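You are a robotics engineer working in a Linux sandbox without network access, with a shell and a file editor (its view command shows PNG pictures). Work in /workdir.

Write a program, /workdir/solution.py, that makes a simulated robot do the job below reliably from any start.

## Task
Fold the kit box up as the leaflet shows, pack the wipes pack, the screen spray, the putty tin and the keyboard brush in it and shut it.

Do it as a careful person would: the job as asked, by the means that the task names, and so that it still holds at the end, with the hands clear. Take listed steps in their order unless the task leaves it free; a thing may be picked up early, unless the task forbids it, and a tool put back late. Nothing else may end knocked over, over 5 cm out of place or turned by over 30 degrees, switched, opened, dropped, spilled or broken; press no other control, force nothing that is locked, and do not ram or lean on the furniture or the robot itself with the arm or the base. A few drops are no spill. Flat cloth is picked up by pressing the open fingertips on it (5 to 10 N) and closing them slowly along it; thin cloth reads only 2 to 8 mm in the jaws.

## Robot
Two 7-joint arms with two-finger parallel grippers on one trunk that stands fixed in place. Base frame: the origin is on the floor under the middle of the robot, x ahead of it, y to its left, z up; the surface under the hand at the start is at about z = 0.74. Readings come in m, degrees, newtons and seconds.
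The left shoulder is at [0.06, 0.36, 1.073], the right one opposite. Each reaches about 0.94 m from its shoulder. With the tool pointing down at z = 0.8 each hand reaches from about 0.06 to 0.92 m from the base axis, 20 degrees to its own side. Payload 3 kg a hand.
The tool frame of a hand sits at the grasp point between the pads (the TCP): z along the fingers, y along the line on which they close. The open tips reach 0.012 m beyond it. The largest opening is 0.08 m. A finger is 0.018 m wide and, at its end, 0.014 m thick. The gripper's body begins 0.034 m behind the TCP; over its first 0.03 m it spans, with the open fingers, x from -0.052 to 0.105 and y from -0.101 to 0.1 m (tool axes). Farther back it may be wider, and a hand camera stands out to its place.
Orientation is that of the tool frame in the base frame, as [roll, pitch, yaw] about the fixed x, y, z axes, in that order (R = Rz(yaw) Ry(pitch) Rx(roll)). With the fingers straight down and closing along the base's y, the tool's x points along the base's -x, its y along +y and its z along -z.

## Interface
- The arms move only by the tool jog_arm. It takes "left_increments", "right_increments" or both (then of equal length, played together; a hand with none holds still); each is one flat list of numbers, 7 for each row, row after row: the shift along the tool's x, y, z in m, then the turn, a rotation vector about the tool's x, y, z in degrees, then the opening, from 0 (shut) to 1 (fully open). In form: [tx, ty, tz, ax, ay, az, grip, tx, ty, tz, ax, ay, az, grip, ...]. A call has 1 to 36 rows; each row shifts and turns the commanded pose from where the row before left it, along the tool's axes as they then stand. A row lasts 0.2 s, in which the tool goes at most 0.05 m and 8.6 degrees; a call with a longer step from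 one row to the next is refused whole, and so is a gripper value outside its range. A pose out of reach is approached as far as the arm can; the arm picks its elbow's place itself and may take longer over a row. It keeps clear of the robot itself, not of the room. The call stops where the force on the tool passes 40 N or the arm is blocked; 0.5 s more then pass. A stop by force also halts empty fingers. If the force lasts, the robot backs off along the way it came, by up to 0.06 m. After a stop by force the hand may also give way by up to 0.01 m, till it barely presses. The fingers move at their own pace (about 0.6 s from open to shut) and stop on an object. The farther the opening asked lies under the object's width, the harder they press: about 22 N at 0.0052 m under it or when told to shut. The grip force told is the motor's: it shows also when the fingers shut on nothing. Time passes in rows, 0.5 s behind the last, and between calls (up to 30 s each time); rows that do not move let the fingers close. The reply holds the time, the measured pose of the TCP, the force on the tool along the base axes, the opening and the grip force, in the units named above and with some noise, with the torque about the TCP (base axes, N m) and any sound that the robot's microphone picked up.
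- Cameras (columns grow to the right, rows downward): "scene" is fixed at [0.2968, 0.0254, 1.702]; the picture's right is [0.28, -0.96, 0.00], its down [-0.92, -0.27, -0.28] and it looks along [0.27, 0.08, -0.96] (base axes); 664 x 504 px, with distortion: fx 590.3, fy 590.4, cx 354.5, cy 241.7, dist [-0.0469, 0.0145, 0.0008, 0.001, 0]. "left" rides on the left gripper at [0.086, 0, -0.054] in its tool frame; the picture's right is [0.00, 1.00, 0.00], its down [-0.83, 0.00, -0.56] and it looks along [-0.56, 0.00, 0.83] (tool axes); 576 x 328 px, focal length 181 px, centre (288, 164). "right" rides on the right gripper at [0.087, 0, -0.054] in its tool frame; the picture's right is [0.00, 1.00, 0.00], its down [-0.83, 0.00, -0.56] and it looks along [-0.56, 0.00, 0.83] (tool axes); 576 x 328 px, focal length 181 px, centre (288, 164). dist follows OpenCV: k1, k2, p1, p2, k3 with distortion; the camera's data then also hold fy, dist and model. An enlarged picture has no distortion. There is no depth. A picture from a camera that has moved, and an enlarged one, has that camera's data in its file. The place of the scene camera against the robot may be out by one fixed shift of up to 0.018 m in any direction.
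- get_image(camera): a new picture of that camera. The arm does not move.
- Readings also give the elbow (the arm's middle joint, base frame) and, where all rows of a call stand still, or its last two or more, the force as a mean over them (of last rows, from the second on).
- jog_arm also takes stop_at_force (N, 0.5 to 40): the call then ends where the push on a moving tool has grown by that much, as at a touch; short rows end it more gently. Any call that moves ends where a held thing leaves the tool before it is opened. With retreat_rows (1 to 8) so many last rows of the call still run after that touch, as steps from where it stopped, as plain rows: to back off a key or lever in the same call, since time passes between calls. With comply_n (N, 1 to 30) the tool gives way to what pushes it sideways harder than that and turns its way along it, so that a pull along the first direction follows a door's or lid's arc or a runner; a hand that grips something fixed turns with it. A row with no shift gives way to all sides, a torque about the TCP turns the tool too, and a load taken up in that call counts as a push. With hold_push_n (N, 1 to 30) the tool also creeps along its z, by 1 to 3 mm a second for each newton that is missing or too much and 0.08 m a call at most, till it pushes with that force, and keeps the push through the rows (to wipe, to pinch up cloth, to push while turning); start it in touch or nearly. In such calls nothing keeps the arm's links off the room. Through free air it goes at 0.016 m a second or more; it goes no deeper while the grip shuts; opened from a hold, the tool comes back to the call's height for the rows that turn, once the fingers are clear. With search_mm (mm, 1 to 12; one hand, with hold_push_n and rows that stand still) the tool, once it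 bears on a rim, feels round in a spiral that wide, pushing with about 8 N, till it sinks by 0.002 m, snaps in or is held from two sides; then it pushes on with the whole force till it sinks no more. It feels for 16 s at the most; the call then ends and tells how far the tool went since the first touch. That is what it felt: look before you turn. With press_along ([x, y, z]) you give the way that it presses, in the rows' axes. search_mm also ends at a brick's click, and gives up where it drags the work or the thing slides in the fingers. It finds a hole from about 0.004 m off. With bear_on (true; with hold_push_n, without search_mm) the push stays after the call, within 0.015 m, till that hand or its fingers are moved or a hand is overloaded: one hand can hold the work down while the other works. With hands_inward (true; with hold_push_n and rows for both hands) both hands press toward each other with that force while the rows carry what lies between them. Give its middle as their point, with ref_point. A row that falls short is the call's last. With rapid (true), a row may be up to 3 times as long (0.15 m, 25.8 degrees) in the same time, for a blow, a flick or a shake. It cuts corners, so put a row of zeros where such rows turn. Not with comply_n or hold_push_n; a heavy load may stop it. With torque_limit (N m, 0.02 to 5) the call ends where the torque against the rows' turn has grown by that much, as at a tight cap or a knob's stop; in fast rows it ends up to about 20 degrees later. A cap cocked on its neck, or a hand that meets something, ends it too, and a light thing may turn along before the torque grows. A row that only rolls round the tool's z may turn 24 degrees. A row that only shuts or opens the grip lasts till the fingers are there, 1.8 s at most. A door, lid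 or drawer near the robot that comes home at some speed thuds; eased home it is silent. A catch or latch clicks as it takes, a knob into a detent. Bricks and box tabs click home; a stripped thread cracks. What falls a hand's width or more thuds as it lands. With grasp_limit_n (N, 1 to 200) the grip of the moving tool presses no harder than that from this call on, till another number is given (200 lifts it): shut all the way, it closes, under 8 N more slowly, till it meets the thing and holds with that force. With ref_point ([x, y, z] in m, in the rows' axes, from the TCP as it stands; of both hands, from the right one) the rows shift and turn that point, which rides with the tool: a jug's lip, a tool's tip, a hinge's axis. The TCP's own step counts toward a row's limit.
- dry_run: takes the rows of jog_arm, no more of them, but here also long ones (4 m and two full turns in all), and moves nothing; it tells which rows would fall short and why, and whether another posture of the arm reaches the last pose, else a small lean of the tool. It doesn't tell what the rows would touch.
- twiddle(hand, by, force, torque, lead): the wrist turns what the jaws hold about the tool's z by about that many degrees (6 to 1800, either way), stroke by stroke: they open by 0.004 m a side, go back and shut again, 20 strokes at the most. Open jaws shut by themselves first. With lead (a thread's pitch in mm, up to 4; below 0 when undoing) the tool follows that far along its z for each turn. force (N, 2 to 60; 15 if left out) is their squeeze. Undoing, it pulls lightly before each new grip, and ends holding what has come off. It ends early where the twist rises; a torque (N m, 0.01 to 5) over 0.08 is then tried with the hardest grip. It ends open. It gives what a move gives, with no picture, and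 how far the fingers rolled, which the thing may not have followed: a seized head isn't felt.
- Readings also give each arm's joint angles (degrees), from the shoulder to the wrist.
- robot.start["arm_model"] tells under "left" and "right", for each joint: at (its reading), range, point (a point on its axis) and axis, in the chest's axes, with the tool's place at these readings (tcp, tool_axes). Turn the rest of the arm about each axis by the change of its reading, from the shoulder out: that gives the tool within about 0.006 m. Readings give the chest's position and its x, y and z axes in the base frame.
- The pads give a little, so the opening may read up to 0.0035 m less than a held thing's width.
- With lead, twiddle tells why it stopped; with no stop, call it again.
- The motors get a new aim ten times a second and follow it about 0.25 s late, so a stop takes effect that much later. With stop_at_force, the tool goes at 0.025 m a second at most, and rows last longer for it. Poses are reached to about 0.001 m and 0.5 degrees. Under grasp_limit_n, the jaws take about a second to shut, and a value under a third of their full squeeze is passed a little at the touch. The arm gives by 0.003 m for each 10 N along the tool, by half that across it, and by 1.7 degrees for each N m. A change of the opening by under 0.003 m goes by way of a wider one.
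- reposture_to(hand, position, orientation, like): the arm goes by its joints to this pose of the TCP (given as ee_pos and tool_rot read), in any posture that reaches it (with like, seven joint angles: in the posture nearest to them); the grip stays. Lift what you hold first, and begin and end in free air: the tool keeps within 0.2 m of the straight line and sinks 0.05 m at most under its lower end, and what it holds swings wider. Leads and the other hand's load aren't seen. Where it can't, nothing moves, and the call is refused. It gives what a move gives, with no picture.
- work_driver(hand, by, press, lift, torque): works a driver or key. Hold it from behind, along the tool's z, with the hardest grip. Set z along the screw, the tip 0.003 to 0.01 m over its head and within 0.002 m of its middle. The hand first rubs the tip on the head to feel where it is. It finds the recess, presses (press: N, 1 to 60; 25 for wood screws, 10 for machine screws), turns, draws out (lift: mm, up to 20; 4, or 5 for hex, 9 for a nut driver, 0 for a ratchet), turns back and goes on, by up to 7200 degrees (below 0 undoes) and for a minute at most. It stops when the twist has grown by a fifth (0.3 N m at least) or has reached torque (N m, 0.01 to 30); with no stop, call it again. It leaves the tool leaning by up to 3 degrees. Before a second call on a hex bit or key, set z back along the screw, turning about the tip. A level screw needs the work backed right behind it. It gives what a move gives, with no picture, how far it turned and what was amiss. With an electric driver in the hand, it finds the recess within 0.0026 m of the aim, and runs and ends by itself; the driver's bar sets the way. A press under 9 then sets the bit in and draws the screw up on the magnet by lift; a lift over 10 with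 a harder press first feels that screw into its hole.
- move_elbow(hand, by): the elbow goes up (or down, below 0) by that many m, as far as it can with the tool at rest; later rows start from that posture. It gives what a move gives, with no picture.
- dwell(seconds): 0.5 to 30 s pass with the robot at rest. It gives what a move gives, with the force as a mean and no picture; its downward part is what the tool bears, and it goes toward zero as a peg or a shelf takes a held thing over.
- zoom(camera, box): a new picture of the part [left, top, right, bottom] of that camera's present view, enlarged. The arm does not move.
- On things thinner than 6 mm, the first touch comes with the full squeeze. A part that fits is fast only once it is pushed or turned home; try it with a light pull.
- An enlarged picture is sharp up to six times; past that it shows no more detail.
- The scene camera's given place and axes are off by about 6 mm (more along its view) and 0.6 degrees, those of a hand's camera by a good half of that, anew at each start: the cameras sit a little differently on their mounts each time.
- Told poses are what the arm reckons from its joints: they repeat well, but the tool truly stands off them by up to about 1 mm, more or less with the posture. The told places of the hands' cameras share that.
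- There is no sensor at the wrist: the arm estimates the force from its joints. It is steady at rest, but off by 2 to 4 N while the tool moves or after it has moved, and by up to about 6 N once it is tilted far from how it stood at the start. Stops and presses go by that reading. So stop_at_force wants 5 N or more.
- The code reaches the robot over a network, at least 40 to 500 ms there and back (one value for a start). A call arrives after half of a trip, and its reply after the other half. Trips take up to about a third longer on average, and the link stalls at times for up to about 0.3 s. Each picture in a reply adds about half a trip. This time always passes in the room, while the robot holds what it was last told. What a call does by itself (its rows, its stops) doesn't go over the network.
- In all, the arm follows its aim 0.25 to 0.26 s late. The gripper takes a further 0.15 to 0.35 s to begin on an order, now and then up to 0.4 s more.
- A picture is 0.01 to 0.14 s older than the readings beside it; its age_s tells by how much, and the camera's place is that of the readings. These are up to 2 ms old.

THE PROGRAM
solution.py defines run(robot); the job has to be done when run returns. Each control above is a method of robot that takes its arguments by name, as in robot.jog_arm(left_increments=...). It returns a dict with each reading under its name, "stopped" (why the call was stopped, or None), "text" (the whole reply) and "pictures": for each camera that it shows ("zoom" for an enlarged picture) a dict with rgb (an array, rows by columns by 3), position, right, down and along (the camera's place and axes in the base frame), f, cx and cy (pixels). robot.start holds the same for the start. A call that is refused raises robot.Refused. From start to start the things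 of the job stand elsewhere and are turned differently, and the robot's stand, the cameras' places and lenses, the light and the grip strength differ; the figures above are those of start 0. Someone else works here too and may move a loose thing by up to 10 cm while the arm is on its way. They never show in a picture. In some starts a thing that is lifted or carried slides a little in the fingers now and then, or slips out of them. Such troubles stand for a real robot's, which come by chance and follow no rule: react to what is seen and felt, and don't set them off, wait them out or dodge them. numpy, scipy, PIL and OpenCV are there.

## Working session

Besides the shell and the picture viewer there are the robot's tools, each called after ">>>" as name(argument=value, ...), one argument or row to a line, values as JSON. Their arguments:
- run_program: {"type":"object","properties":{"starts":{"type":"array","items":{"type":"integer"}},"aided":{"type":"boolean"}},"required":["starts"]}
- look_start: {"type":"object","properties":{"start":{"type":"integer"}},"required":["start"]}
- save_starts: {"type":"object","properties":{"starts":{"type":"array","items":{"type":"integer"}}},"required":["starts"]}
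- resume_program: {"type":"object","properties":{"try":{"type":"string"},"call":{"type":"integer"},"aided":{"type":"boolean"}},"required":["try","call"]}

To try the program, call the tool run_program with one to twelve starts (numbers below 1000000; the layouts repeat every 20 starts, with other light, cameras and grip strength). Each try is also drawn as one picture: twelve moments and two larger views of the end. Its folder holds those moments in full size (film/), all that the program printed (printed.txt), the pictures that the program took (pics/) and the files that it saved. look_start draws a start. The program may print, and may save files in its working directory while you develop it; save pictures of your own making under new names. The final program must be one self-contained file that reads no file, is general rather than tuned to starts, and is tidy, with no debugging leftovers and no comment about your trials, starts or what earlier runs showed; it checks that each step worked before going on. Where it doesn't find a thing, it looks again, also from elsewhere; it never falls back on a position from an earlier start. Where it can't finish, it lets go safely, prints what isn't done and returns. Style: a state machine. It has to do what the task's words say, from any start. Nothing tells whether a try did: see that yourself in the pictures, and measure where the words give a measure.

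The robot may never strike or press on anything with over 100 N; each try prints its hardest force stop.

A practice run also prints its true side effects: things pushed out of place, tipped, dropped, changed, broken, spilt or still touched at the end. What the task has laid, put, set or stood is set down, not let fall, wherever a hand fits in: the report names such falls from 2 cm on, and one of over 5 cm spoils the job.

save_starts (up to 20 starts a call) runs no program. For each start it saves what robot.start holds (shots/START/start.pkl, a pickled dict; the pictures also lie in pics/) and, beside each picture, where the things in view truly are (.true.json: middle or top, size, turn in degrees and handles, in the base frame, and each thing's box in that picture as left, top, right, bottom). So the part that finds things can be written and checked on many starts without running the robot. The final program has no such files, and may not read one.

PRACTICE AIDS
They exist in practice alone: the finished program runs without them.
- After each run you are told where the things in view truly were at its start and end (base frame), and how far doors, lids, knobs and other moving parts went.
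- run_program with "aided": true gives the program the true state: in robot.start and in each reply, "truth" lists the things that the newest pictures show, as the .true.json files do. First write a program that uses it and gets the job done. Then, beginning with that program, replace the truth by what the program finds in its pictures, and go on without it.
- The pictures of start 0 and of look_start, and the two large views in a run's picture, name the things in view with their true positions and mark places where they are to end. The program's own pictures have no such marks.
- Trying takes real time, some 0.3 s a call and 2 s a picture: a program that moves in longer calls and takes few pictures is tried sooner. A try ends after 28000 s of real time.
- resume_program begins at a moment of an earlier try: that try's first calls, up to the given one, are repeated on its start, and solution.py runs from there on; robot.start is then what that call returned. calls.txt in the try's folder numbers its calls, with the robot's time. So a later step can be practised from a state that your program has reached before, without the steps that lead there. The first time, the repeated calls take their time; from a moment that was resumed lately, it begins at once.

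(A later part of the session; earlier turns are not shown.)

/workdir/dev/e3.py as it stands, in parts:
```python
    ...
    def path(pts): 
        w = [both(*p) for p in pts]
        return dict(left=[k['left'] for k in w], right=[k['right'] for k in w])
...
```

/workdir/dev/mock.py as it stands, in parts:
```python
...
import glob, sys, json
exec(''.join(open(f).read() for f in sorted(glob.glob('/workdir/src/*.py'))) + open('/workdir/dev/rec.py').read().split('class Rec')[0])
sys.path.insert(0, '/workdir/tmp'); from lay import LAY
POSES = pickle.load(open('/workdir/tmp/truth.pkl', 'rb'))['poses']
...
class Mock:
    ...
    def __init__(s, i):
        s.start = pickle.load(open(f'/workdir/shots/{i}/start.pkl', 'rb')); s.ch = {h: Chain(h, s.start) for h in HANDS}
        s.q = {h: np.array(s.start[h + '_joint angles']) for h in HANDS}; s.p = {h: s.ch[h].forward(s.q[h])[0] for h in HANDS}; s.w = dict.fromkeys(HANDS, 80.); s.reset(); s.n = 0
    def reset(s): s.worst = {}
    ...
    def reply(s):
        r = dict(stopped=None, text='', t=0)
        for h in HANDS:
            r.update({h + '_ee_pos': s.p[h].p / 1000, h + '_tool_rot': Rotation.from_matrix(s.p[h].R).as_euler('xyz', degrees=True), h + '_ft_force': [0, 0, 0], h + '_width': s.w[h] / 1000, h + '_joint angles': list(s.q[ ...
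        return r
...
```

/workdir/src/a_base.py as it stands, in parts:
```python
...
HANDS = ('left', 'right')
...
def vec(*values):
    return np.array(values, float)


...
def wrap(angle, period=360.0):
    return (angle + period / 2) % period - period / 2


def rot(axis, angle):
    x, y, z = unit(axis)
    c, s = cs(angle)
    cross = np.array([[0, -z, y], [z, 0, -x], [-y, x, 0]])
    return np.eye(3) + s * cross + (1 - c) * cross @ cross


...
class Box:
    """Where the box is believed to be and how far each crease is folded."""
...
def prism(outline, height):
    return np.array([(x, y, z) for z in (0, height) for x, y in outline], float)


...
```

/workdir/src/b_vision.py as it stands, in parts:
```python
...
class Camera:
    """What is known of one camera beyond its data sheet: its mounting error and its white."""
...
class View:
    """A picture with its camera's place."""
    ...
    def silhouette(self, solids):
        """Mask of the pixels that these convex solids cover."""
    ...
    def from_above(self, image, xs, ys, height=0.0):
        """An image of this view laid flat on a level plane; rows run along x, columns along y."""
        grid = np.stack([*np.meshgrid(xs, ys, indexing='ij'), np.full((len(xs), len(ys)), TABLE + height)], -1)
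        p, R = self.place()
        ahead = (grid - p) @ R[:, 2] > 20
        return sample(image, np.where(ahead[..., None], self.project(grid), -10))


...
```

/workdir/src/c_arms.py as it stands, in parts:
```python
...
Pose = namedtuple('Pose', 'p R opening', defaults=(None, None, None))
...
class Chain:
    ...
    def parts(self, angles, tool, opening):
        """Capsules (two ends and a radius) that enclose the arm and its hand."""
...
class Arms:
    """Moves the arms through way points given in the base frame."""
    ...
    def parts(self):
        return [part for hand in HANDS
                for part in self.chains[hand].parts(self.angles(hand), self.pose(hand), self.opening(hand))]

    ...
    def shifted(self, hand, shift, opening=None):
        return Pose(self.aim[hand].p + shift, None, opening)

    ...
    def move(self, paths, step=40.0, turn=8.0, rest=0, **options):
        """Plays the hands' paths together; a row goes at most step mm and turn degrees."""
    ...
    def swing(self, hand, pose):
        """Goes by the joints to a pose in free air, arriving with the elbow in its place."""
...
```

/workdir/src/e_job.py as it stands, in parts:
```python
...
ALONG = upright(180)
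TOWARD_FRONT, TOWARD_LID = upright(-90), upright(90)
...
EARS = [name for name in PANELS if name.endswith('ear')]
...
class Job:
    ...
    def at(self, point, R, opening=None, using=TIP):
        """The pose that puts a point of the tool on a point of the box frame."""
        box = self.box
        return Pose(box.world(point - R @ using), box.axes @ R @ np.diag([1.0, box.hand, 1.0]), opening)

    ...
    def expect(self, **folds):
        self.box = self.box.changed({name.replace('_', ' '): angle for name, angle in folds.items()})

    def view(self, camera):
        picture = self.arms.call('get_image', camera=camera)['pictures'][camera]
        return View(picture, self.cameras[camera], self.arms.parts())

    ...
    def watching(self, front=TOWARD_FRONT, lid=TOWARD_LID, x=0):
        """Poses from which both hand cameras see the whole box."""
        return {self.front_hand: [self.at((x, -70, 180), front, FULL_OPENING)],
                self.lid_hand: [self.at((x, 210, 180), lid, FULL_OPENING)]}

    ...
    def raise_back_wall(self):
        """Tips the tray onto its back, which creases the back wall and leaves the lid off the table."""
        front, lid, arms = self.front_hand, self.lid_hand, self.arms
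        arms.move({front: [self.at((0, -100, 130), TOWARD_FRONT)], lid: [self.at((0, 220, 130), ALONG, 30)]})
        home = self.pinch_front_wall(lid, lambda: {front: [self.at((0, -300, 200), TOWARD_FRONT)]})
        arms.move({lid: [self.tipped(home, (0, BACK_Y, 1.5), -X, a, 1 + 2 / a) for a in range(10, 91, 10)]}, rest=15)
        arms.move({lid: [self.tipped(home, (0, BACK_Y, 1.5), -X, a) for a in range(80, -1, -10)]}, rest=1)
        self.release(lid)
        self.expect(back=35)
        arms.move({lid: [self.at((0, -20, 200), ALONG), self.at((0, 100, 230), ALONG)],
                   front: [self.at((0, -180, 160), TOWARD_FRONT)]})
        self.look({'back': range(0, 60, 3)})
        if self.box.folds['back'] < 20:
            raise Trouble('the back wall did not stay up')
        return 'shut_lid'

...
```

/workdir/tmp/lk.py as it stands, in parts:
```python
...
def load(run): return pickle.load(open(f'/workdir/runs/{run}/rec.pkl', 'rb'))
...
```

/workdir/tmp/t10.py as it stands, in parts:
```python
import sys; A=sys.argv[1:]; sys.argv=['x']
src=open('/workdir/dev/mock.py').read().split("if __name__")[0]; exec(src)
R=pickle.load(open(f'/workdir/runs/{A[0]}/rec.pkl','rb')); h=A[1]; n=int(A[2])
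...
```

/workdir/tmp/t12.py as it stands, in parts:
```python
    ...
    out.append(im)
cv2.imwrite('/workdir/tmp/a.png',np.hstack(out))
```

>>> resume_program(
  try="070_start1",
  call=93,
  aided=true,
)

```text
start 1: the program ran to its end; ended at 303 s after 67 calls; force stops 0; side effects: kit box front is still touched; kit box inner is still touched; kit box flap is still touched; picture: runs/075_start1/film.png
truly, at the start (base frame, m): kit box middle [0.563, 0.041, 0.741], turned -6.0 degrees; wipes pack middle [0.794, 0.116, 0.75], turned 81.0 degrees; kit box inside top [0.563, 0.043, 0.743], turned -6.0 degrees; screen spray middle [0.781, 0.29, 0.75], turned 24.0 degrees; putty tin middle [0.743, -0.104, 0.75], turned -140.0 degrees; keyboard brush middle [0.803, -0.006, 0.749], turned -148.0 degrees; kit box inner wall middle [0.546, -0.122, 0.741], turned to 0.0 degrees (shut 90.0, open 0.0); kit box wall top middle [0.549, -0.095, 0.741], turned to -0.0 degrees (shut 90.0, open 0.0); kit box front wall middle [0.552, -0.067, 0.741], turned to -0.0 degrees (shut 90.0, open 0.0); kit box left front ear middle [0.449, -0.057, 0.741], turned to -0.0 degrees (shut 90.0, open 0.0); kit box lid middle [0.586, 0.252, 0.741], turned to 0.0 degrees (shut 90.0, open 0.0); kit box lid flap middle [0.596, 0.351, 0.741], turned to 0.0 degrees (shut 90.0, open 0.0); kit box right front ear middle [0.655, -0.079, 0.741], turned to -0.0 degrees (shut 90.0, open 0.0); kit box right lid wing middle [0.679, 0.246, 0.741], turned to 0.0 degrees (shut 90.0, open 0.0); kit box left lid wing middle [0.493, 0.265, 0.741], turned to 0.0 degrees (shut 90.0, open 0.0); kit box back wall middle [0.575, 0.149, 0.741], turned to -0.0 degrees (shut 90.0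, open 0.0)
truly, at the end (base frame, m): kit box middle [0.613, 0.109, 0.939], turned -6.0 degrees; wipes pack middle [0.794, 0.116, 0.75], turned 81.0 degrees; kit box inside top [0.613, 0.111, 0.939], turned -6.0 degrees; screen spray middle [0.781, 0.29, 0.75], turned 24.0 degrees; putty tin middle [0.743, -0.104, 0.75], turned -140.0 degrees; keyboard brush middle [0.803, -0.006, 0.749], turned -148.0 degrees; kit box wall top middle [0.609, 0.074, 1.027], turned to 89.1 degrees (shut 90.0, open 0.0); kit box inner wall middle [0.608, 0.062, 1.005], turned to 91.5 degrees (shut 90.0, open 0.0); kit box front wall middle [0.607, 0.057, 1.009], turned to 89.5 degrees (shut 90.0, open 0.0); kit box lid flap middle [0.638, 0.341, 0.741], turned to 45.3 degrees (shut 90.0, open 0.0); kit box left front ear middle [0.558, 0.065, 1.007], turned to 89.6 degrees (shut 90.0, open 0.0); kit box lid middle [0.63, 0.266, 0.797], turned to -1.6 degrees (shut 90.0, open 0.0); kit box left side middle [0.535, 0.132, 0.958], turned to 89.2 degrees (shut 90.0, open 0.0); kit box right side middle [0.693, 0.115, 0.958], turned to 90.1 degrees (shut 90.0, open 0.0); kit box left lid wing middle [0.538, 0.281, 0.798], turned to 14.2 degrees (shut 90.0, open 0.0); kit box right lid wing middle [0.723, 0.262, 0.799], turned to 15.7 degrees (shut 90.0, open 0.0)
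truly, parts that move: kit box inner wall turns from 90 (shut) to 0 (open) degrees: 0 at the start, 0 to 108.5 on the way, 91.5 at the end; kit box wall top turns from 90 (shut) to 0 (open) degrees: -0 at the start, -0 to 97.8 on the way, 89.1 at the end; kit box front wall turns from 90 (shut) to 0 (open) degrees: -0 at the start, -0 to 90.6 on the way, 89.5 at the end; kit box left front ear turns from 90 (shut) to 0 (open) degrees: -0 at the start, -0 to 105.6 on the way, 89.6 at the end; kit box lid turns from 90 (shut) to 0 (open) degrees: 0 at the start, -1.6 to 2.1 on the way, -1.6 at the end; kit box lid flap turns from 90 (shut) to 0 (open) degrees: 0 at the start, 0 to 45.3 on the way, 45.3 at the end; kit box right front ear turns from 90 (shut) to 0 (open) degrees: -0 at the start, -0 to 100.2 on the way, 89.6 at the end; kit box right lid wing turns from 90 (shut) to 0 (open) degrees: 0 at the start, 0 to 36.5 on the way, 15.7 at the end
== roll_front_wall #98 t=185 gap 31('bar', 'bar') fmax 15 sw[52, 50]
   ! 106 ['heard: click, click']
== lock_front_wall #113 t=212 gap 30('bar', 'bar') fmax 21 sw[51, 60]
  look #117 sh0.95/374 err[-2.1  1.1] -0.7 fr=90/89 ri=90/89 in=90/90 fw=90/90 ffe=90/90 fbe=-29 nw=90/89 nfe=90/90 nbe=-6/-6
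  look #131 sh0.97/345 err[-2.2  0.7] -0.2 fr=90/89 ri=90/89 in=90/90 fw=90/90 ffe=90/90 fbe=95/89 nw=90/89 nfe=90/90 nbe=96
== fold_back_ears #131 t=245 gap 42('bar', 'block') fmax 22 sw[59, 74]
  look #134 sh0.93/340 err[-1.4  0. ] -0.2 fr=90/89 ri=90/89 in=90/90 fw=90/90 ffe=90/90 fbe=91 nw=90/89 nfe=90/90 nbe=97
   ! 160 ['right hand out of reach, approached as far as the arm can: row 15 (row 15: the arm is stretched; short by 0.007 m and 1.0 degrees)']
TROUBLE start_lid_flaps a move ended early: out of reach
 at #160 t=303 F[-2 34 277][3 -2 0]w10 D[1 304 16][-5 3 24]w70 ffe=90 fw=90 fl=45 fr=90 in=92 li=-2 nfe=90 nw=89 nw=14 ri=89 box[  2.5  76.4 198. ] tilt37
== start_lid_flaps #160 t=303 gap 91('bar', 'bar') fmax 30 sw[59, -127]
```

```bash
cd /workdir; cat tmp/cl.py; cat tmp/sw.py; python3 tmp/sw.py 075_start1 2>&1 | tail -40
```

```text
"""cl.py RUN a b : calls in the box frame"""
exec(open('/workdir/tmp/lk.py').read().split("if __name__")[0])
exec(open('/workdir/dev/rec.py').read().split('def seg_gap')[0])
R = load(sys.argv[1]); a, b = (int(sys.argv[2]), int(sys.argv[3])) if len(sys.argv) > 3 else (0, 9999)
box = [mkbox(v['box']) for v in R['snaps'].values() if v['box']][0]
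first = min(v['n'] for v in R['snaps'].values()); hands = HANDS[::-box.hand]; last = None
for i, (n, kw, rep) in enumerate(R['calls'], first + 1):
    for L in R['looks']:
        if L['n'] == i: box = mkbox(L['after'])
    if 'left_ee_pos' in rep and a <= i <= b and n not in ('get_image',):
        T = {}
        for t in rep.get('truth') or []:
            if t['name'] == 'kit box': T['box'] = box.local(np.array(t['centre']) * 1000).round(); T['tilt'] = t['tilt']
            elif 'now' in t and abs(t['now']) > 0.6:
                w = t['name'].split()[2:]
                if w[0] in ('left', 'right'): w[0] = 'far' if (w[0] == 'right') == (box.hand > 0) else 'near'
                T[''.join(x[0] for x in w) if t['name'] not in TN else TN[t['name']][:3]] = round(t['now'])
        o = f'{i} {n[:3]}{max(len(kw.get(h + "_increments", [])) for h in HANDS) // 7}'
        for h, k in zip(hands, 'FD'):
            o += f" {k}{box.local(np.array(rep[h + '_ee_pos']) * 1000)}{(np.array(rep[h + '_ft_force']) @ box.axes).round()}w{rep[h + '_width'] * 1000:.0f}"
        t = ' '.join(f'{k}={v}' for k, v in sorted(T.items()))
        print(' '.join((o + ' ' + (t if t != last else '')).replace('. ', ' ').replace('.]', ']').split()).replace('[ ', '[')); last = t
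exec(open('/workdir/tmp/lk.py').read().split("if __name__")[0])
R = load(sys.argv[1]); a, b = (int(sys.argv[2]), int(sys.argv[3])) if len(sys.argv) > 3 else (0, 9999)
ch = {h: Chain(h, R['start']) for h in HANDS}
for i, (n, kw, rep) in enumerate(R['calls']):
    if 'left_ee_pos' in rep and a <= i + 1 <= b:
        print(i + 1, n[:6], max(len(kw.get(h + '_increments', [])) for h in HANDS) // 7, *[(round(ch[h].elbow_circle(ch[h].forward(rep[h + '_joint angles'])[1])[0]), [round(q) for q in rep[h + '_joint angles']]) for h in HANDS])
print(ch['left'].limits, ch['right'].limits)
27 jog_ar 4 (60, [-49, 62, 77, 114, -68, 68, -38]) (73, [-46, 83, 68, 116, -78, 36, -25])
28 jog_ar 2 (60, [-49, 62, 77, 114, -68, 68, -38]) (73, [-46, 83, 68, 116, -78, 36, -25])
29 jog_ar 2 (60, [-49, 62, 77, 114, -68, 68, -38]) (73, [-46, 83, 68, 116, -78, 35, -25])
30 jog_ar 6 (70, [-34, 84, 68, 85, -66, 62, -52]) (74, [-46, 83, 68, 115, -78, 36, -25])
31 jog_ar 20 (70, [-38, 81, 67, 103, -78, 47, -39]) (74, [-46, 83, 68, 115, -78, 36, -25])
32 jog_ar 7 (67, [-46, 74, 72, 109, -68, 58, -42]) (74, [-46, 83, 68, 115, -78, 36, -25])
33 jog_ar 5 (64, [-58, 72, 64, 130, -89, 44, -29]) (74, [-46, 83, 68, 115, -78, 36, -25])
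34 jog_ar 18 (71, [-44, 80, 68, 114, -73, 52, -35]) (74, [-46, 83, 68, 115, -78, 36, -26])
35 jog_ar 7 (67, [-52, 73, 73, 119, -74, 54, -37]) (74, [-46, 83, 68, 115, -78, 36, -26])
36 jog_ar 4 (59, [-52, 62, 77, 115, -68, 68, -40]) (74, [-48, 80, 73, 118, -76, 39, -24])
39 jog_ar 12 (49, [-54, 53, 69, 118, -62, 58, 44]) (53, [-27, 60, 66, 107, -65, 61, 73])
42 jog_ar 4 (49, [-54, 53, 69, 118, -62, 58, 44]) (53, [-24, 65, 60, 105, -70, 57, 74])
43 jog_ar 2 (49, [-54, 53, 69, 118, -62, 58, 44]) (53, [-24, 65, 60, 105, -70, 57, 74])
44 jog_ar 3 (54, [-26, 71, 58, 71, -50, 88, 27]) (53, [-24, 65, 60, 105, -70, 57, 74])
45 jog_ar 4 (53, [-24, 75, 55, 69, -51, 84, 26]) (53, [-24, 65, 60, 105, -70, 57, 74])
46 jog_ar 4 (53, [-24, 75, 55, 69, -51, 84, 26]) (53, [-24, 65, 60, 105, -70, 57, 74])
47 jog_ar 4 (53, [-24, 75, 55, 70, -51, 83, 26]) (53, [-24, 65, 60, 105, -70, 57, 74])
48 jog_ar 3 (53, [-24, 75, 55, 70, -51, 83, 26]) (53, [-24, 65, 60, 105, -70, 57, 74])
49 jog_ar 2 (55, [-25, 76, 56, 70, -53, 84, 27]) (53, [-24, 65, 60, 105, -70, 57, 74])
50 jog_ar 7 (55, [-25, 76, 56, 70, -52, 83, 28]) (62, [-1, 83, 62, 43, -37, 107, 43])
51 jog_ar 4 (55, [-25, 76, 56, 70, -52, 84, 27]) (56, [-20, 69, 62, 90, -51, 72, 59])
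52 jog_ar 8 (53, [-25, 72, 57, 70, -49, 88, 26]) (56, [-20, 69, 62, 90, -50, 72, 59])
53 jog_ar 4 (53, [-25, 72, 57, 70, -49, 88, 26]) (50, [-22, 63, 58, 105, -66, 55, 73])
54 jog_ar 5 (42, [-60, 47, 64, 137, -81, 40, 61]) (49, [-22, 62, 58, 105, -67, 55, 73])
55 jog_ar 4 (43, [-54, 53, 56, 133, -89, 38, 65]) (49, [-22, 62, 58, 105, -67, 55, 73])
56 jog_ar 4 (43, [-54, 53, 56, 133, -89, 38, 65]) (49, [-22, 62, 58, 105, -67, 55, 73])
57 jog_ar 4 (43, [-54, 53, 56, 133, -89, 38, 65]) (49, [-22, 62, 58, 105, -67, 55, 73])
58 jog_ar 7 (43, [-54, 53, 56, 133, -88, 38, 64]) (52, [-29, 58, 68, 129, -120, 66, 118])
59 jog_ar 4 (43, [-54, 53, 56, 132, -89, 38, 65]) (60, [-31, 67, 68, 116, -96, 61, 92])
60 jog_ar 8 (41, [-60, 46, 64, 138, -81, 39, 61]) (60, [-31, 67, 68, 116, -96, 61, 92])
61 jog_ar 4 (41, [-60, 46, 64, 138, -81, 39, 61]) (65, [-28, 74, 68, 104, -79, 66, 76])
62 jog_ar 12 (60, [-66, 67, 69, 116, -67, 56, -57]) (65, [-28, 74, 68, 104, -79, 66, 76])
63 jog_ar 4 (60, [-63, 70, 63, 114, -72, 53, -56]) (65, [-28, 74, 68, 104, -79, 66, 76])
64 jog_ar 4 (60, [-62, 71, 63, 114, -72, 53, -56]) (65, [-28, 74, 68, 104, -79, 66, 76])
65 jog_ar 4 (60, [-62, 70, 63, 114, -72, 53, -56]) (65, [-28, 74, 68, 104, -79, 66, 76])
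66 jog_ar 2 (59, [-62, 70, 63, 114, -72, 53, -56]) (65, [-28, 74, 68, 104, -79, 66, 76])
67 jog_ar 17 (59, [-62, 70, 63, 114, -72, 52, -56]) (-127, [35, 71, 56, 22, -73, 126, 51])
[[-164.  -99. -164.    6. -164.  -33. -209.]
 [ 164.   99.  164.  174.  164.  179.  119.]] [[-164.  -99. -164.    6. -164.  -33. -209.]
 [ 164.   99.  164.  174.  164.  179.  119.]]
```

View /workdir/runs/075_start1/film.png

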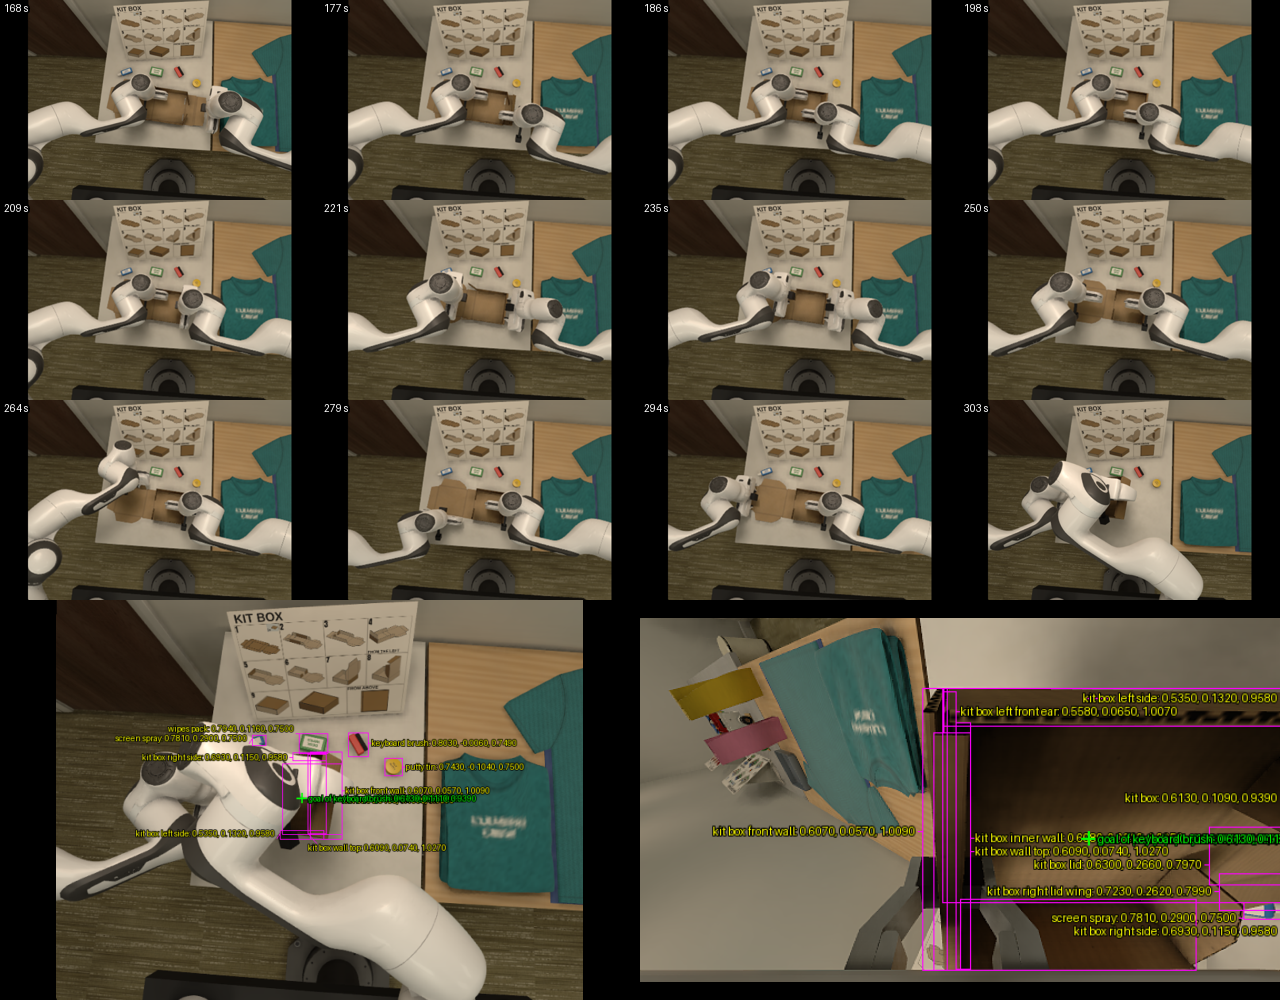

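```bash
cd /workdir; nproc; free -g | head -2; cat tmp/lay.py | cut -c1-400 | head -20; cat > dev/mockjob.py <<'EOF'
class MockJob(Job):
    place = None
    def __init__(s, r):
        super().__init__(r); s.arms.press = lambda h, *a, **k: s.arms.move({h: [s.arms.shifted(h, (a[2] * 8 if len(a) > 2 else -2 * Z))]}) or True
        s.arms.force = lambda h: vec(0, 0, 100 * r.n)
    def survey(s):
        x, y, yaw = s.place or POSES[s.i]; s.box = Box(x, y, wrap(yaw, 180), -1 if s.i == 12 and not s.place else 1); arms = s.arms
        s.lid_hand, s.front_hand = HANDS[::s.box.hand]
        for h, p in s.watching().items(): arms.swing(h, p[0])
        s.robot.reset(); arms.move(s.watching(ALONG, ALONG, 0)); return 'start_side_walls'
    def look(s, *a, **k): return 0
EOF
python3 - <<'EOF'
import re
p='/workdir/dev/mock.py'; t=open(p).read()
t=t.replace("r = dict(stopped=None, text='', t=0)","r = dict(stopped=None, text='heard: click, click', t=0)")
t=t.replace("h + '_width': s.w[h] / 1000","h + '_width': max(s.w[h], 10) / 1000")
open(p,'w').write(t)
EOF
time OMP_NUM_THREADS=1 python3 dev/mock.py 1 16
```

```text
2
               total        used        free      shared  buff/cache   available
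Mem:               3           0           3           0           0           3
import json, glob, pickle, numpy as np, os, re
LAY = []
for s in range(20):
    T = {}
    for f in glob.glob(f'/workdir/shots/{s}/pics/*.true.json'):
        for t in json.load(open(f))['things']: T[t['name']] = t
    LAY.append(T)
if __name__ == '__main__':
    print([t for T in LAY for n, t in T.items() if 'leaflet' in n][:2])
    print(sorted({n for T in LAY for n in T if 'kit box' not in n}))
    for s, T in enumerate(LAY):
        L = T.get('box leaflet'); o = f'{s} ' + (f"{L['centre']} {L['yaw']} t{L.get('tilt')}" if L else '-')
        for n in ('wipes pack', 'screen spray', 'putty tin', 'keyboard brush'):
            if n in T:
                t = T[n]; o += f" | {n.split()[1][:2] if n[0] != 'w' else 'wi'} {t['centre'][0] * 1000:.0f},{t['centre'][1] * 1000:.0f},{t['yaw']:.0f}"
                if L:
                    a = np.radians(L['yaw']); d = (np.array(t['centre']) - L['centre'])[:2] * 1000; o += f" d{abs(d @ (-np.sin(a), np.cos(a))):.0f}"
        print(o)
 1 |slf: lim-11@15r7 |clf: gap18@5blbl |rbw: lim-19@5l2 gap3@9babl |sl: q63@8l
16 |slf: col203@18l lim-11@16r7 |clf: col184@7l gap18@5blbl |rbw: lim-21@6l2 gap3@10babl |sl: col179@7l lim-15@8l2
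real	0m8.711s
user	0m14.798s
sys	0m0.214s
```

```bash
cd /workdir; python3 - <<'EOF'
p='/workdir/src/e_job.py'; t=open(p).read()
t=t.replace("""                   front: [self.at((0, -180, 160), TOWARD_FRONT)]})
        self.look({'back'""","""                   front: [Pose(), self.at((0, -180, 160), TOWARD_FRONT)]})
        self.look({'back'""")
open(p,'w').write(t)
EOF
cat > dev/map.py <<'EOF'
import sys
sys.argv = sys.argv[:1] + sys.argv[1:]
exec(open('/workdir/dev/mock.py').read().split("def one(i)")[0])
def one(place):
    r = Mock(1); j = MockJob(r); j.i = 1; j.place = place; state = 'survey'; out = {}
    while state != 'done':
        r.reset(); now = state
        try: state = getattr(j, state)()
        except Trouble as t: out[now] = str(t); break
        out[now] = dict(r.worst)
        if now == 'survey': state = 'fold_front_ears'; j.expect(far_wall=88, near_wall=88, **dict.fromkeys(EARS, -16))
    return out
if __name__ == '__main__':
    from multiprocessing import Pool
    places = [(x, y, yaw) for yaw in (-8, 2, 12, 22) for x in (400, 450, 500, 550) for y in (-200, -140, -80, -20, 40)]
    pickle.dump(dict(zip(places, Pool(2).map(one, places))), open('/workdir/tmp/map.pkl', 'wb'))
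EOF
cat > tmp/tab.py <<'EOF'
import glob, pickle, sys
exec(''.join(open(f).read() for f in sorted(glob.glob('/workdir/src/*.py'))))
class R: pass
tiles = []
xs, ys = np.arange(150, 1000, 4.0), np.arange(-500, 560, 4.0)
for i in range(20):
    r = R(); r.start = pickle.load(open(f'/workdir/shots/{i}/start.pkl', 'rb')); arms = Arms(r)
    v = View(r.start['pictures']['scene'], Camera(10, 0.6), arms.parts())
    im = v.from_above(v.rgb * (0.5 + 0.5 * v.free[..., None]), xs, ys)[::-1, ::-1]
    im = np.uint8(np.clip(im * 1.2, 0, 255)).copy(); cv2.putText(im, str(i), (3, 14), 0, 0.5, (255, 0, 0), 1); tiles.append(im)
cv2.imwrite('/workdir/tmp/a.png', np.vstack([np.hstack(tiles[k:k + 5]) for k in range(0, 20, 5)])[..., ::-1])
EOF
python3 tmp/tab.py; (OMP_NUM_THREADS=1 nohup python3 dev/map.py > tmp/map.log 2>&1 &)
```

```text
(no output)
```

View /workdir/tmp/a.png

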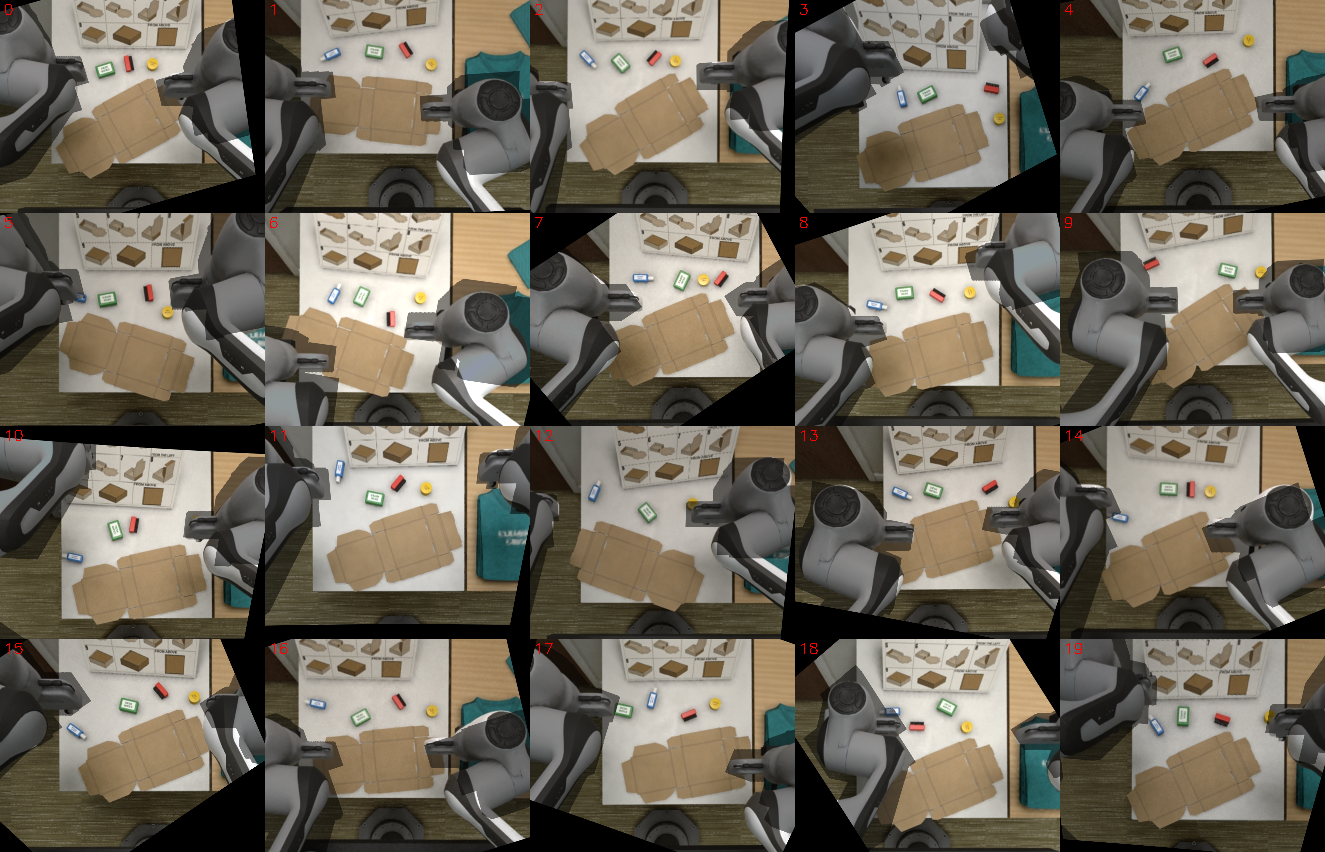

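```bash
cd /workdir; python3 - <<'EOF'
import pickle
d=pickle.load(open('runs/057_start0/survey.pkl','rb'))
print(type(d), len(d))
def show(o,dep=0):
    if isinstance(o,dict): return {k:(show(v,dep+1) if dep<2 else type(v).__name__) for k,v in list(o.items())[:8]}
    if isinstance(o,(list,tuple)): return [show(v,dep+1) for v in o[:3]]+[len(o)]
    return getattr(o,'shape',o)
print(str(show(d))[:1500])
EOF
grep -l survey.pkl dev/*.py; sed -n 1,60p $(grep -l survey.pkl dev/*.py | tail -1) | cut -c1-220; python3 tmp/lay.py | cut -c1-200
```

```text
<class 'dict'> 2
{'shots': [{'tag': 'str', 'pic': 'dict', 'last': 'dict', 'truth': 'list'}, {'tag': 'str', 'pic': 'dict', 'last': 'dict', 'truth': 'list'}, {'tag': 'str', 'pic': 'dict', 'last': 'dict', 'truth': 'list'}, 9], 'truth': {'kit box': {'name': 'str', 'centre': 'list', 'size': 'list', 'yaw': 'float', 'tilt': 'int', 'foot_top_z': 'list'}, 'wipes pack': {'name': 'str', 'centre': 'list', 'size': 'list', 'yaw': 'float', 'tilt': 'int', 'foot_top_z': 'list'}, 'kit box inside': {'name': 'str', 'top': 'list', 'size': 'list', 'yaw': 'float'}, 'screen spray': {'name': 'str', 'centre': 'list', 'size': 'list', 'yaw': 'float', 'tilt': 'int', 'foot_top_z': 'list'}, 'putty tin': {'name': 'str', 'centre': 'list', 'size': 'list', 'yaw': 'float', 'tilt': 'int', 'foot_top_z': 'list'}, 'keyboard brush': {'name': 'str', 'centre': 'list', 'size': 'list', 'yaw': 'float', 'tilt': 'int', 'foot_top_z': 'list'}, 'kit box right lid wing': {'name': 'str', 'centre': 'list', 'handles': 'list', 'moves': 'str', 'axis': 'list', 'pivot': 'list', 'now': 'float', 'shut_open': 'list'}, 'kit box right back ear': {'name': 'str', 'centre': 'list', 'handles': 'list', 'moves': 'str', 'axis': 'list', 'pivot': 'list', 'now': 'float', 'shut_open': 'list'}}}
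dev/e37.py

def run(robot):
    b = Bot(robot); b.scene = robot.start['pictures']['scene']; b.box()
    shots = []
    def snap(r, tag):
        b.take(r); shots.append(dict(tag=tag, pic=list(r['pictures'].values())[0], last={k: v for k, v in b.last.items() if k != 'pictures'}, truth=r.get('truth')))
    posture(b, 'left', (np.array([0.42, 0.5, 0.98]), DOWN), 40); posture(b, 'right', (np.array([0.42, -0.42, 0.98]), DOWN), 40)
    snap(robot.get_image(camera='scene'), 'scene'); b.box()
    m = 1 if abs(b.truth['kit box']['yaw']) < 90 else -1
    if m < 0: b.Rb = b.Rb @ Rz(180)
    b.zoom_at(b.P(40, m * 72, 0), 0.33)
    yl, yr = (210, -70) if m > 0 else (70, -210)
    b.go(left=at(b, (0, yl, 190), TRV(1)), right=at(b, (0, yr, 190), TRV(-1)), settle=1); swivels(b)
    for h in HANDS: snap(robot.get_image(camera=h), h)
    b.go(left=at(b, (-30, yl, 190), DOWN), right=at(b, (-30, yr, 190), DOWN), settle=1); swivels(b)
    for h in HANDS: snap(robot.get_image(camera=h), h)
    for n, h in (('screen spray', 'left'), ('wipes pack', 'left'), ('keyboard brush', 'right'), ('putty tin', 'right')):
        if m < 0: h = 'left' if h == 'right' else 'right'
        o = 'left' if h == 'right' else 'right'
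        c = np.array(b.truth[n]['centre'])
        b.go(**{h: (c + [0, 0, 0.09], DOWN), o: (np.array([0.42, 0.45 if o == 'left' else -0.4, 0.95]), DOWN)}, settle=1)
        snap(robot.zoom(camera=h, box=[168, 150, 408, 287]), h + ' ' + n)
    pickle.dump(dict(shots=shots, truth=b.truth), open('survey.pkl', 'wb'))
    print(b.last['t'])
[{'name': 'box leaflet', 'centre': [0.788, 0.071, 0.873], 'size': [0.42, 0.193, 0.265], 'yaw': -93.0, 'tilt': 0, 'foot_top_z': [0.74, 1.005], 'box': [41, 128, 314, 293]}]
['box leaflet', 'folded teal t-shirt', 'keyboard brush', 'putty tin', 'screen spray', 'wipes pack']
0 - | wi 713,143,-73 | sp 709,276,-50 | ti 733,-43,69 | br 739,50,-169
1 - | wi 794,116,81 | sp 781,290,24 | ti 743,-104,-140 | br 803,-6,-148
2 - | wi 736,197,42 | sp 747,323,133 | ti 744,-18,27 | br 758,65,-41
3 - | wi 614,31,116 | sp 608,134,-77 | ti 513,-254,88 | br 638,-227,-102
4 - | wi 774,111,108 | sp 630,227,-128 | ti 828,-188,-162 | br 752,-40,124
5 - | wi 655,117,100 | sp 666,242,-11 | ti 603,-117,-88 | br 681,-43,9
6 - | wi 673,162,-25 | sp 684,266,-118 | ti 668,-69,-42 | br 586,46,2
7 - | wi 726,-31,154 | sp 737,122,179 | ti 727,-116,95 | br 732,-187,143
8 - | wi 660,134,96 | sp 610,242,168 | ti 660,-122,-165 | br 652,4,-122
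9 - | wi 768,-113,76 | sp 656,221,176 | ti 758,-241,-95 | br 799,189,-65
10 [0.788, 0.071, 0.873] -93.0 t0 | wi 592,93,-163 d197 | sp 487,263,-12 d311 | ti 623,-226,-169 d149 | br 614,19,170 d171
11 - | wi 704,112,78 | sp 809,251,80 | ti 741,-87,48 | br 762,20,140
12 - | wi 649,96,-141 | sp 734,301,-113 | ti 682,-79,-61 | br 639,-175,162
13 - | wi 734,11,-109 | sp 721,133,156 | ti 684,-306,141 | br 746,-214,121
14 - | wi 723,116,-92 | sp 613,313,-12 | ti 714,-45,1 | br 724,31,-1
15 - | wi 729,30,-102 | sp 626,234,144 | ti 761,-228,-134 | br 789,-95,40
16 - | wi 663,161,-61 | sp 718,340,-12 | ti 688,-120,-137 | br 727,9,-146
17 - | wi 717,173,-102 | sp 767,58,-106 | ti 742,-188,74 | br 698,-86,112
18 - | wi 732,-48,-117 | sp 716,177,2 | ti 653,-125,5 | br 658,69,-92
19 - | wi 694,60,177 | sp 660,167,-56 | ti 693,-278,128 | br 682,-92,72
```

```bash
cd /workdir; python3 - <<'EOF'
import pickle, numpy as np, cv2
rows=[]
for s in (0,5,3):
    d=pickle.load(open(f'runs/057_start{s}/survey.pkl','rb'))
    rows.append(np.hstack([cv2.resize(x['pic']['rgb'],(360,205),interpolation=cv2.INTER_AREA) for x in d['shots'][5:9]]))
    if s==0:
        for n in ('wipes pack','screen spray','putty tin','keyboard brush'): print(d['truth'][n])
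        print([x['pic']['rgb'].shape for x in d['shots']])
d=pickle.load(open(f'runs/057_start5/survey.pkl','rb'))
rows.append(np.hstack([cv2.resize(x['pic']['rgb'],(720,410)) for x in d['shots'][3:5]]))
cv2.imwrite('tmp/a.png',np.vstack(rows)[...,::-1])
EOF
```

```text
{'name': 'wipes pack', 'centre': [0.713, 0.143, 0.75], 'size': [0.07, 0.046, 0.02], 'yaw': -73.0, 'tilt': 0, 'foot_top_z': [0.74, 0.76]}
{'name': 'screen spray', 'centre': [0.709, 0.276, 0.75], 'size': [0.03, 0.083, 0.02], 'yaw': -50.0, 'tilt': 0, 'foot_top_z': [0.74, 0.76]}
{'name': 'putty tin', 'centre': [0.733, -0.043, 0.75], 'size': [0.044, 0.044, 0.021], 'yaw': 69.0, 'tilt': 0, 'foot_top_z': [0.74, 0.761]}
{'name': 'keyboard brush', 'centre': [0.739, 0.05, 0.749], 'size': [0.06, 0.032, 0.018], 'yaw': -169.0, 'tilt': 0, 'foot_top_z': [0.74, 0.758]}
[(504, 664, 3), (328, 576, 3), (328, 576, 3), (328, 576, 3), (328, 576, 3), (328, 576, 3), (328, 576, 3), (328, 576, 3), (328, 576, 3)]
```

View /workdir/tmp/a.png

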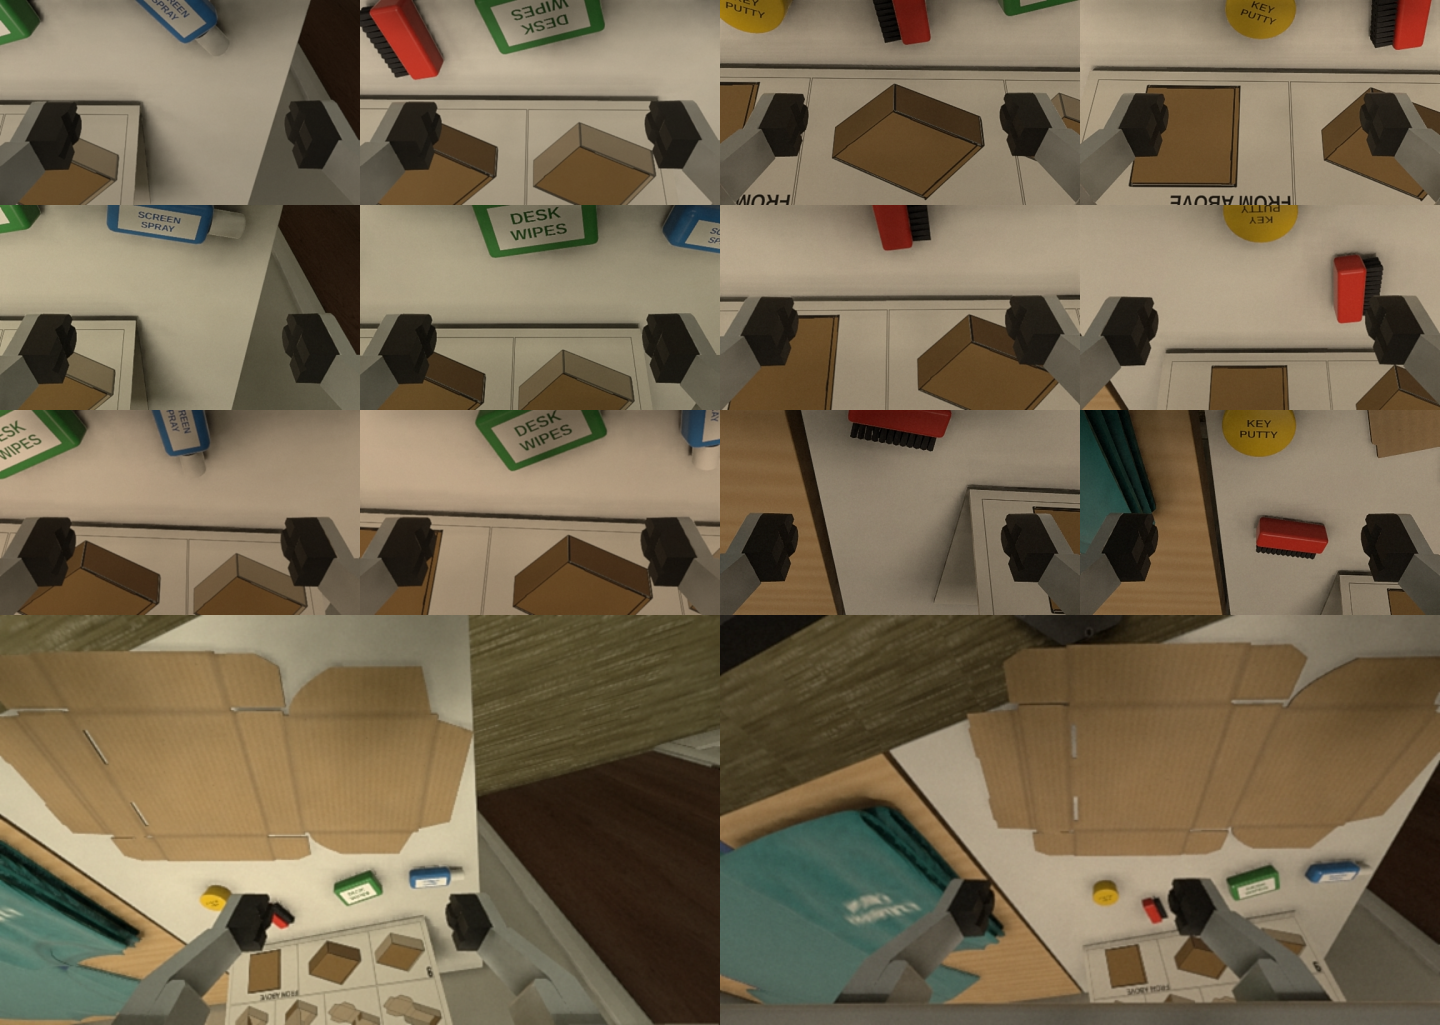

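```bash
cd /workdir; cat > tmp/col.py <<'EOF'
import glob, pickle, sys
exec(''.join(open(f).read() for f in sorted(glob.glob('/workdir/src/*.py'))))
sys.path.insert(0, '/workdir/tmp'); from lay import LAY
class R: pass
N = ('wipes pack', 'screen spray', 'putty tin', 'keyboard brush', 'folded teal t-shirt')
def solid(t):
    a, b, h = np.array(t['size']) * 1000
    return (prism([(-a/2, -b/2), (a/2, -b/2), (a/2, b/2), (-a/2, b/2)], h) - (0, 0, h/2)) @ rot(Z, t['yaw']).T + np.array(t['centre']) * 1000
out = {n: [] for n in N}; img = np.zeros((600, 900, 3), np.uint8)
for i in range(20):
    r = R(); r.start = pickle.load(open(f'/workdir/shots/{i}/start.pkl', 'rb')); arms = Arms(r)
    for cam in ('scene', 'left', 'right'):
        v = View(r.start['pictures'][cam], Camera(10, 0.6), arms.parts())
        hsv = cv2.cvtColor(v.rgb, cv2.COLOR_RGB2HSV)
        ok = (v.free > 0) & (hsv[..., 2] > 40)
        p = hsv[ok][::3]; c = v.rgb[ok][::3]
        np.add.at(img[..., 0], (np.clip(599 - p[:, 1] * 599, 0, 599).astype(int), (((p[:, 0] + 30) % 360) * 2.49).astype(int)), 0)
        img[np.clip(599 - p[:, 1] * 599, 0, 599).astype(int), (((p[:, 0] + 30) % 360) * 2.49).astype(int)] = np.clip(c * 1.2, 0, 255)
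        for n in N:
            if n in LAY[i]:
                m = (v.silhouette([solid(LAY[i][n])]) > 0) & ok & (hsv[..., 1] > 0.5)
                if m.sum() > 60: out[n].append((wrap(np.median(wrap(hsv[m][:, 0] - 100)) + 100), np.percentile(hsv[m][:, 1], 70), np.median(hsv[m][:, 2]) / np.percentile(hsv[ok][:, 2], 90)))
for n in N: print(n, len(out[n]), np.round(np.percentile(out[n], (0, 10, 50, 90, 100), axis=0).T, 2).tolist())
for h in range(0, 360, 30): cv2.putText(img, str(h), (int((h + 30) % 360 * 2.49), 595), 0, 0.4, (255, 255, 255))
cv2.imwrite('/workdir/tmp/a.png', img[..., ::-1])
EOF
python3 tmp/col.py
```

```text
wipes pack 8 [[109.9, 110.86, 114.64, 116.89, 118.0], [0.52, 0.52, 0.54, 0.55, 0.57], [0.36, 0.37, 0.41, 0.47, 0.48]]
screen spray 43 [[-149.39, -148.61, -146.83, -145.97, -145.17], [0.56, 0.57, 0.61, 0.64, 0.65], [0.52, 0.57, 0.67, 0.77, 0.84]]
putty tin 59 [[43.5, 44.81, 46.97, 47.44, 47.59], [0.61, 0.68, 0.78, 0.81, 0.83], [0.81, 1.0, 1.07, 1.13, 1.17]]
keyboard brush 59 [[3.08, 3.99, 4.71, 5.3, 5.52], [0.52, 0.6, 0.72, 0.76, 0.79], [0.57, 0.82, 0.96, 1.04, 1.12]]
folded teal t-shirt 19 [[-179.94, -179.08, -175.03, 179.2, 179.49], [0.55, 0.56, 0.59, 0.63, 0.64], [0.27, 0.3, 0.44, 0.59, 0.6]]
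```

View /workdir/tmp/a.png

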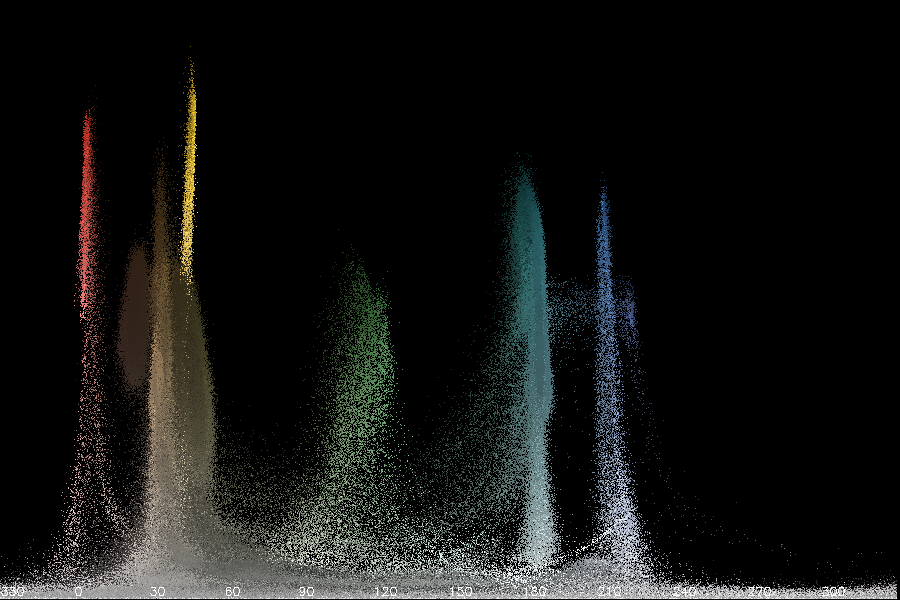

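```bash
cd /workdir; sleep 200; cat tmp/map.log; ls -la tmp/map.pkl; pgrep -f dev/map.py | wc -l
```

```text
-rw-r--r-- 1 agent agent 184707 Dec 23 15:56 tmp/map.pkl
0
```

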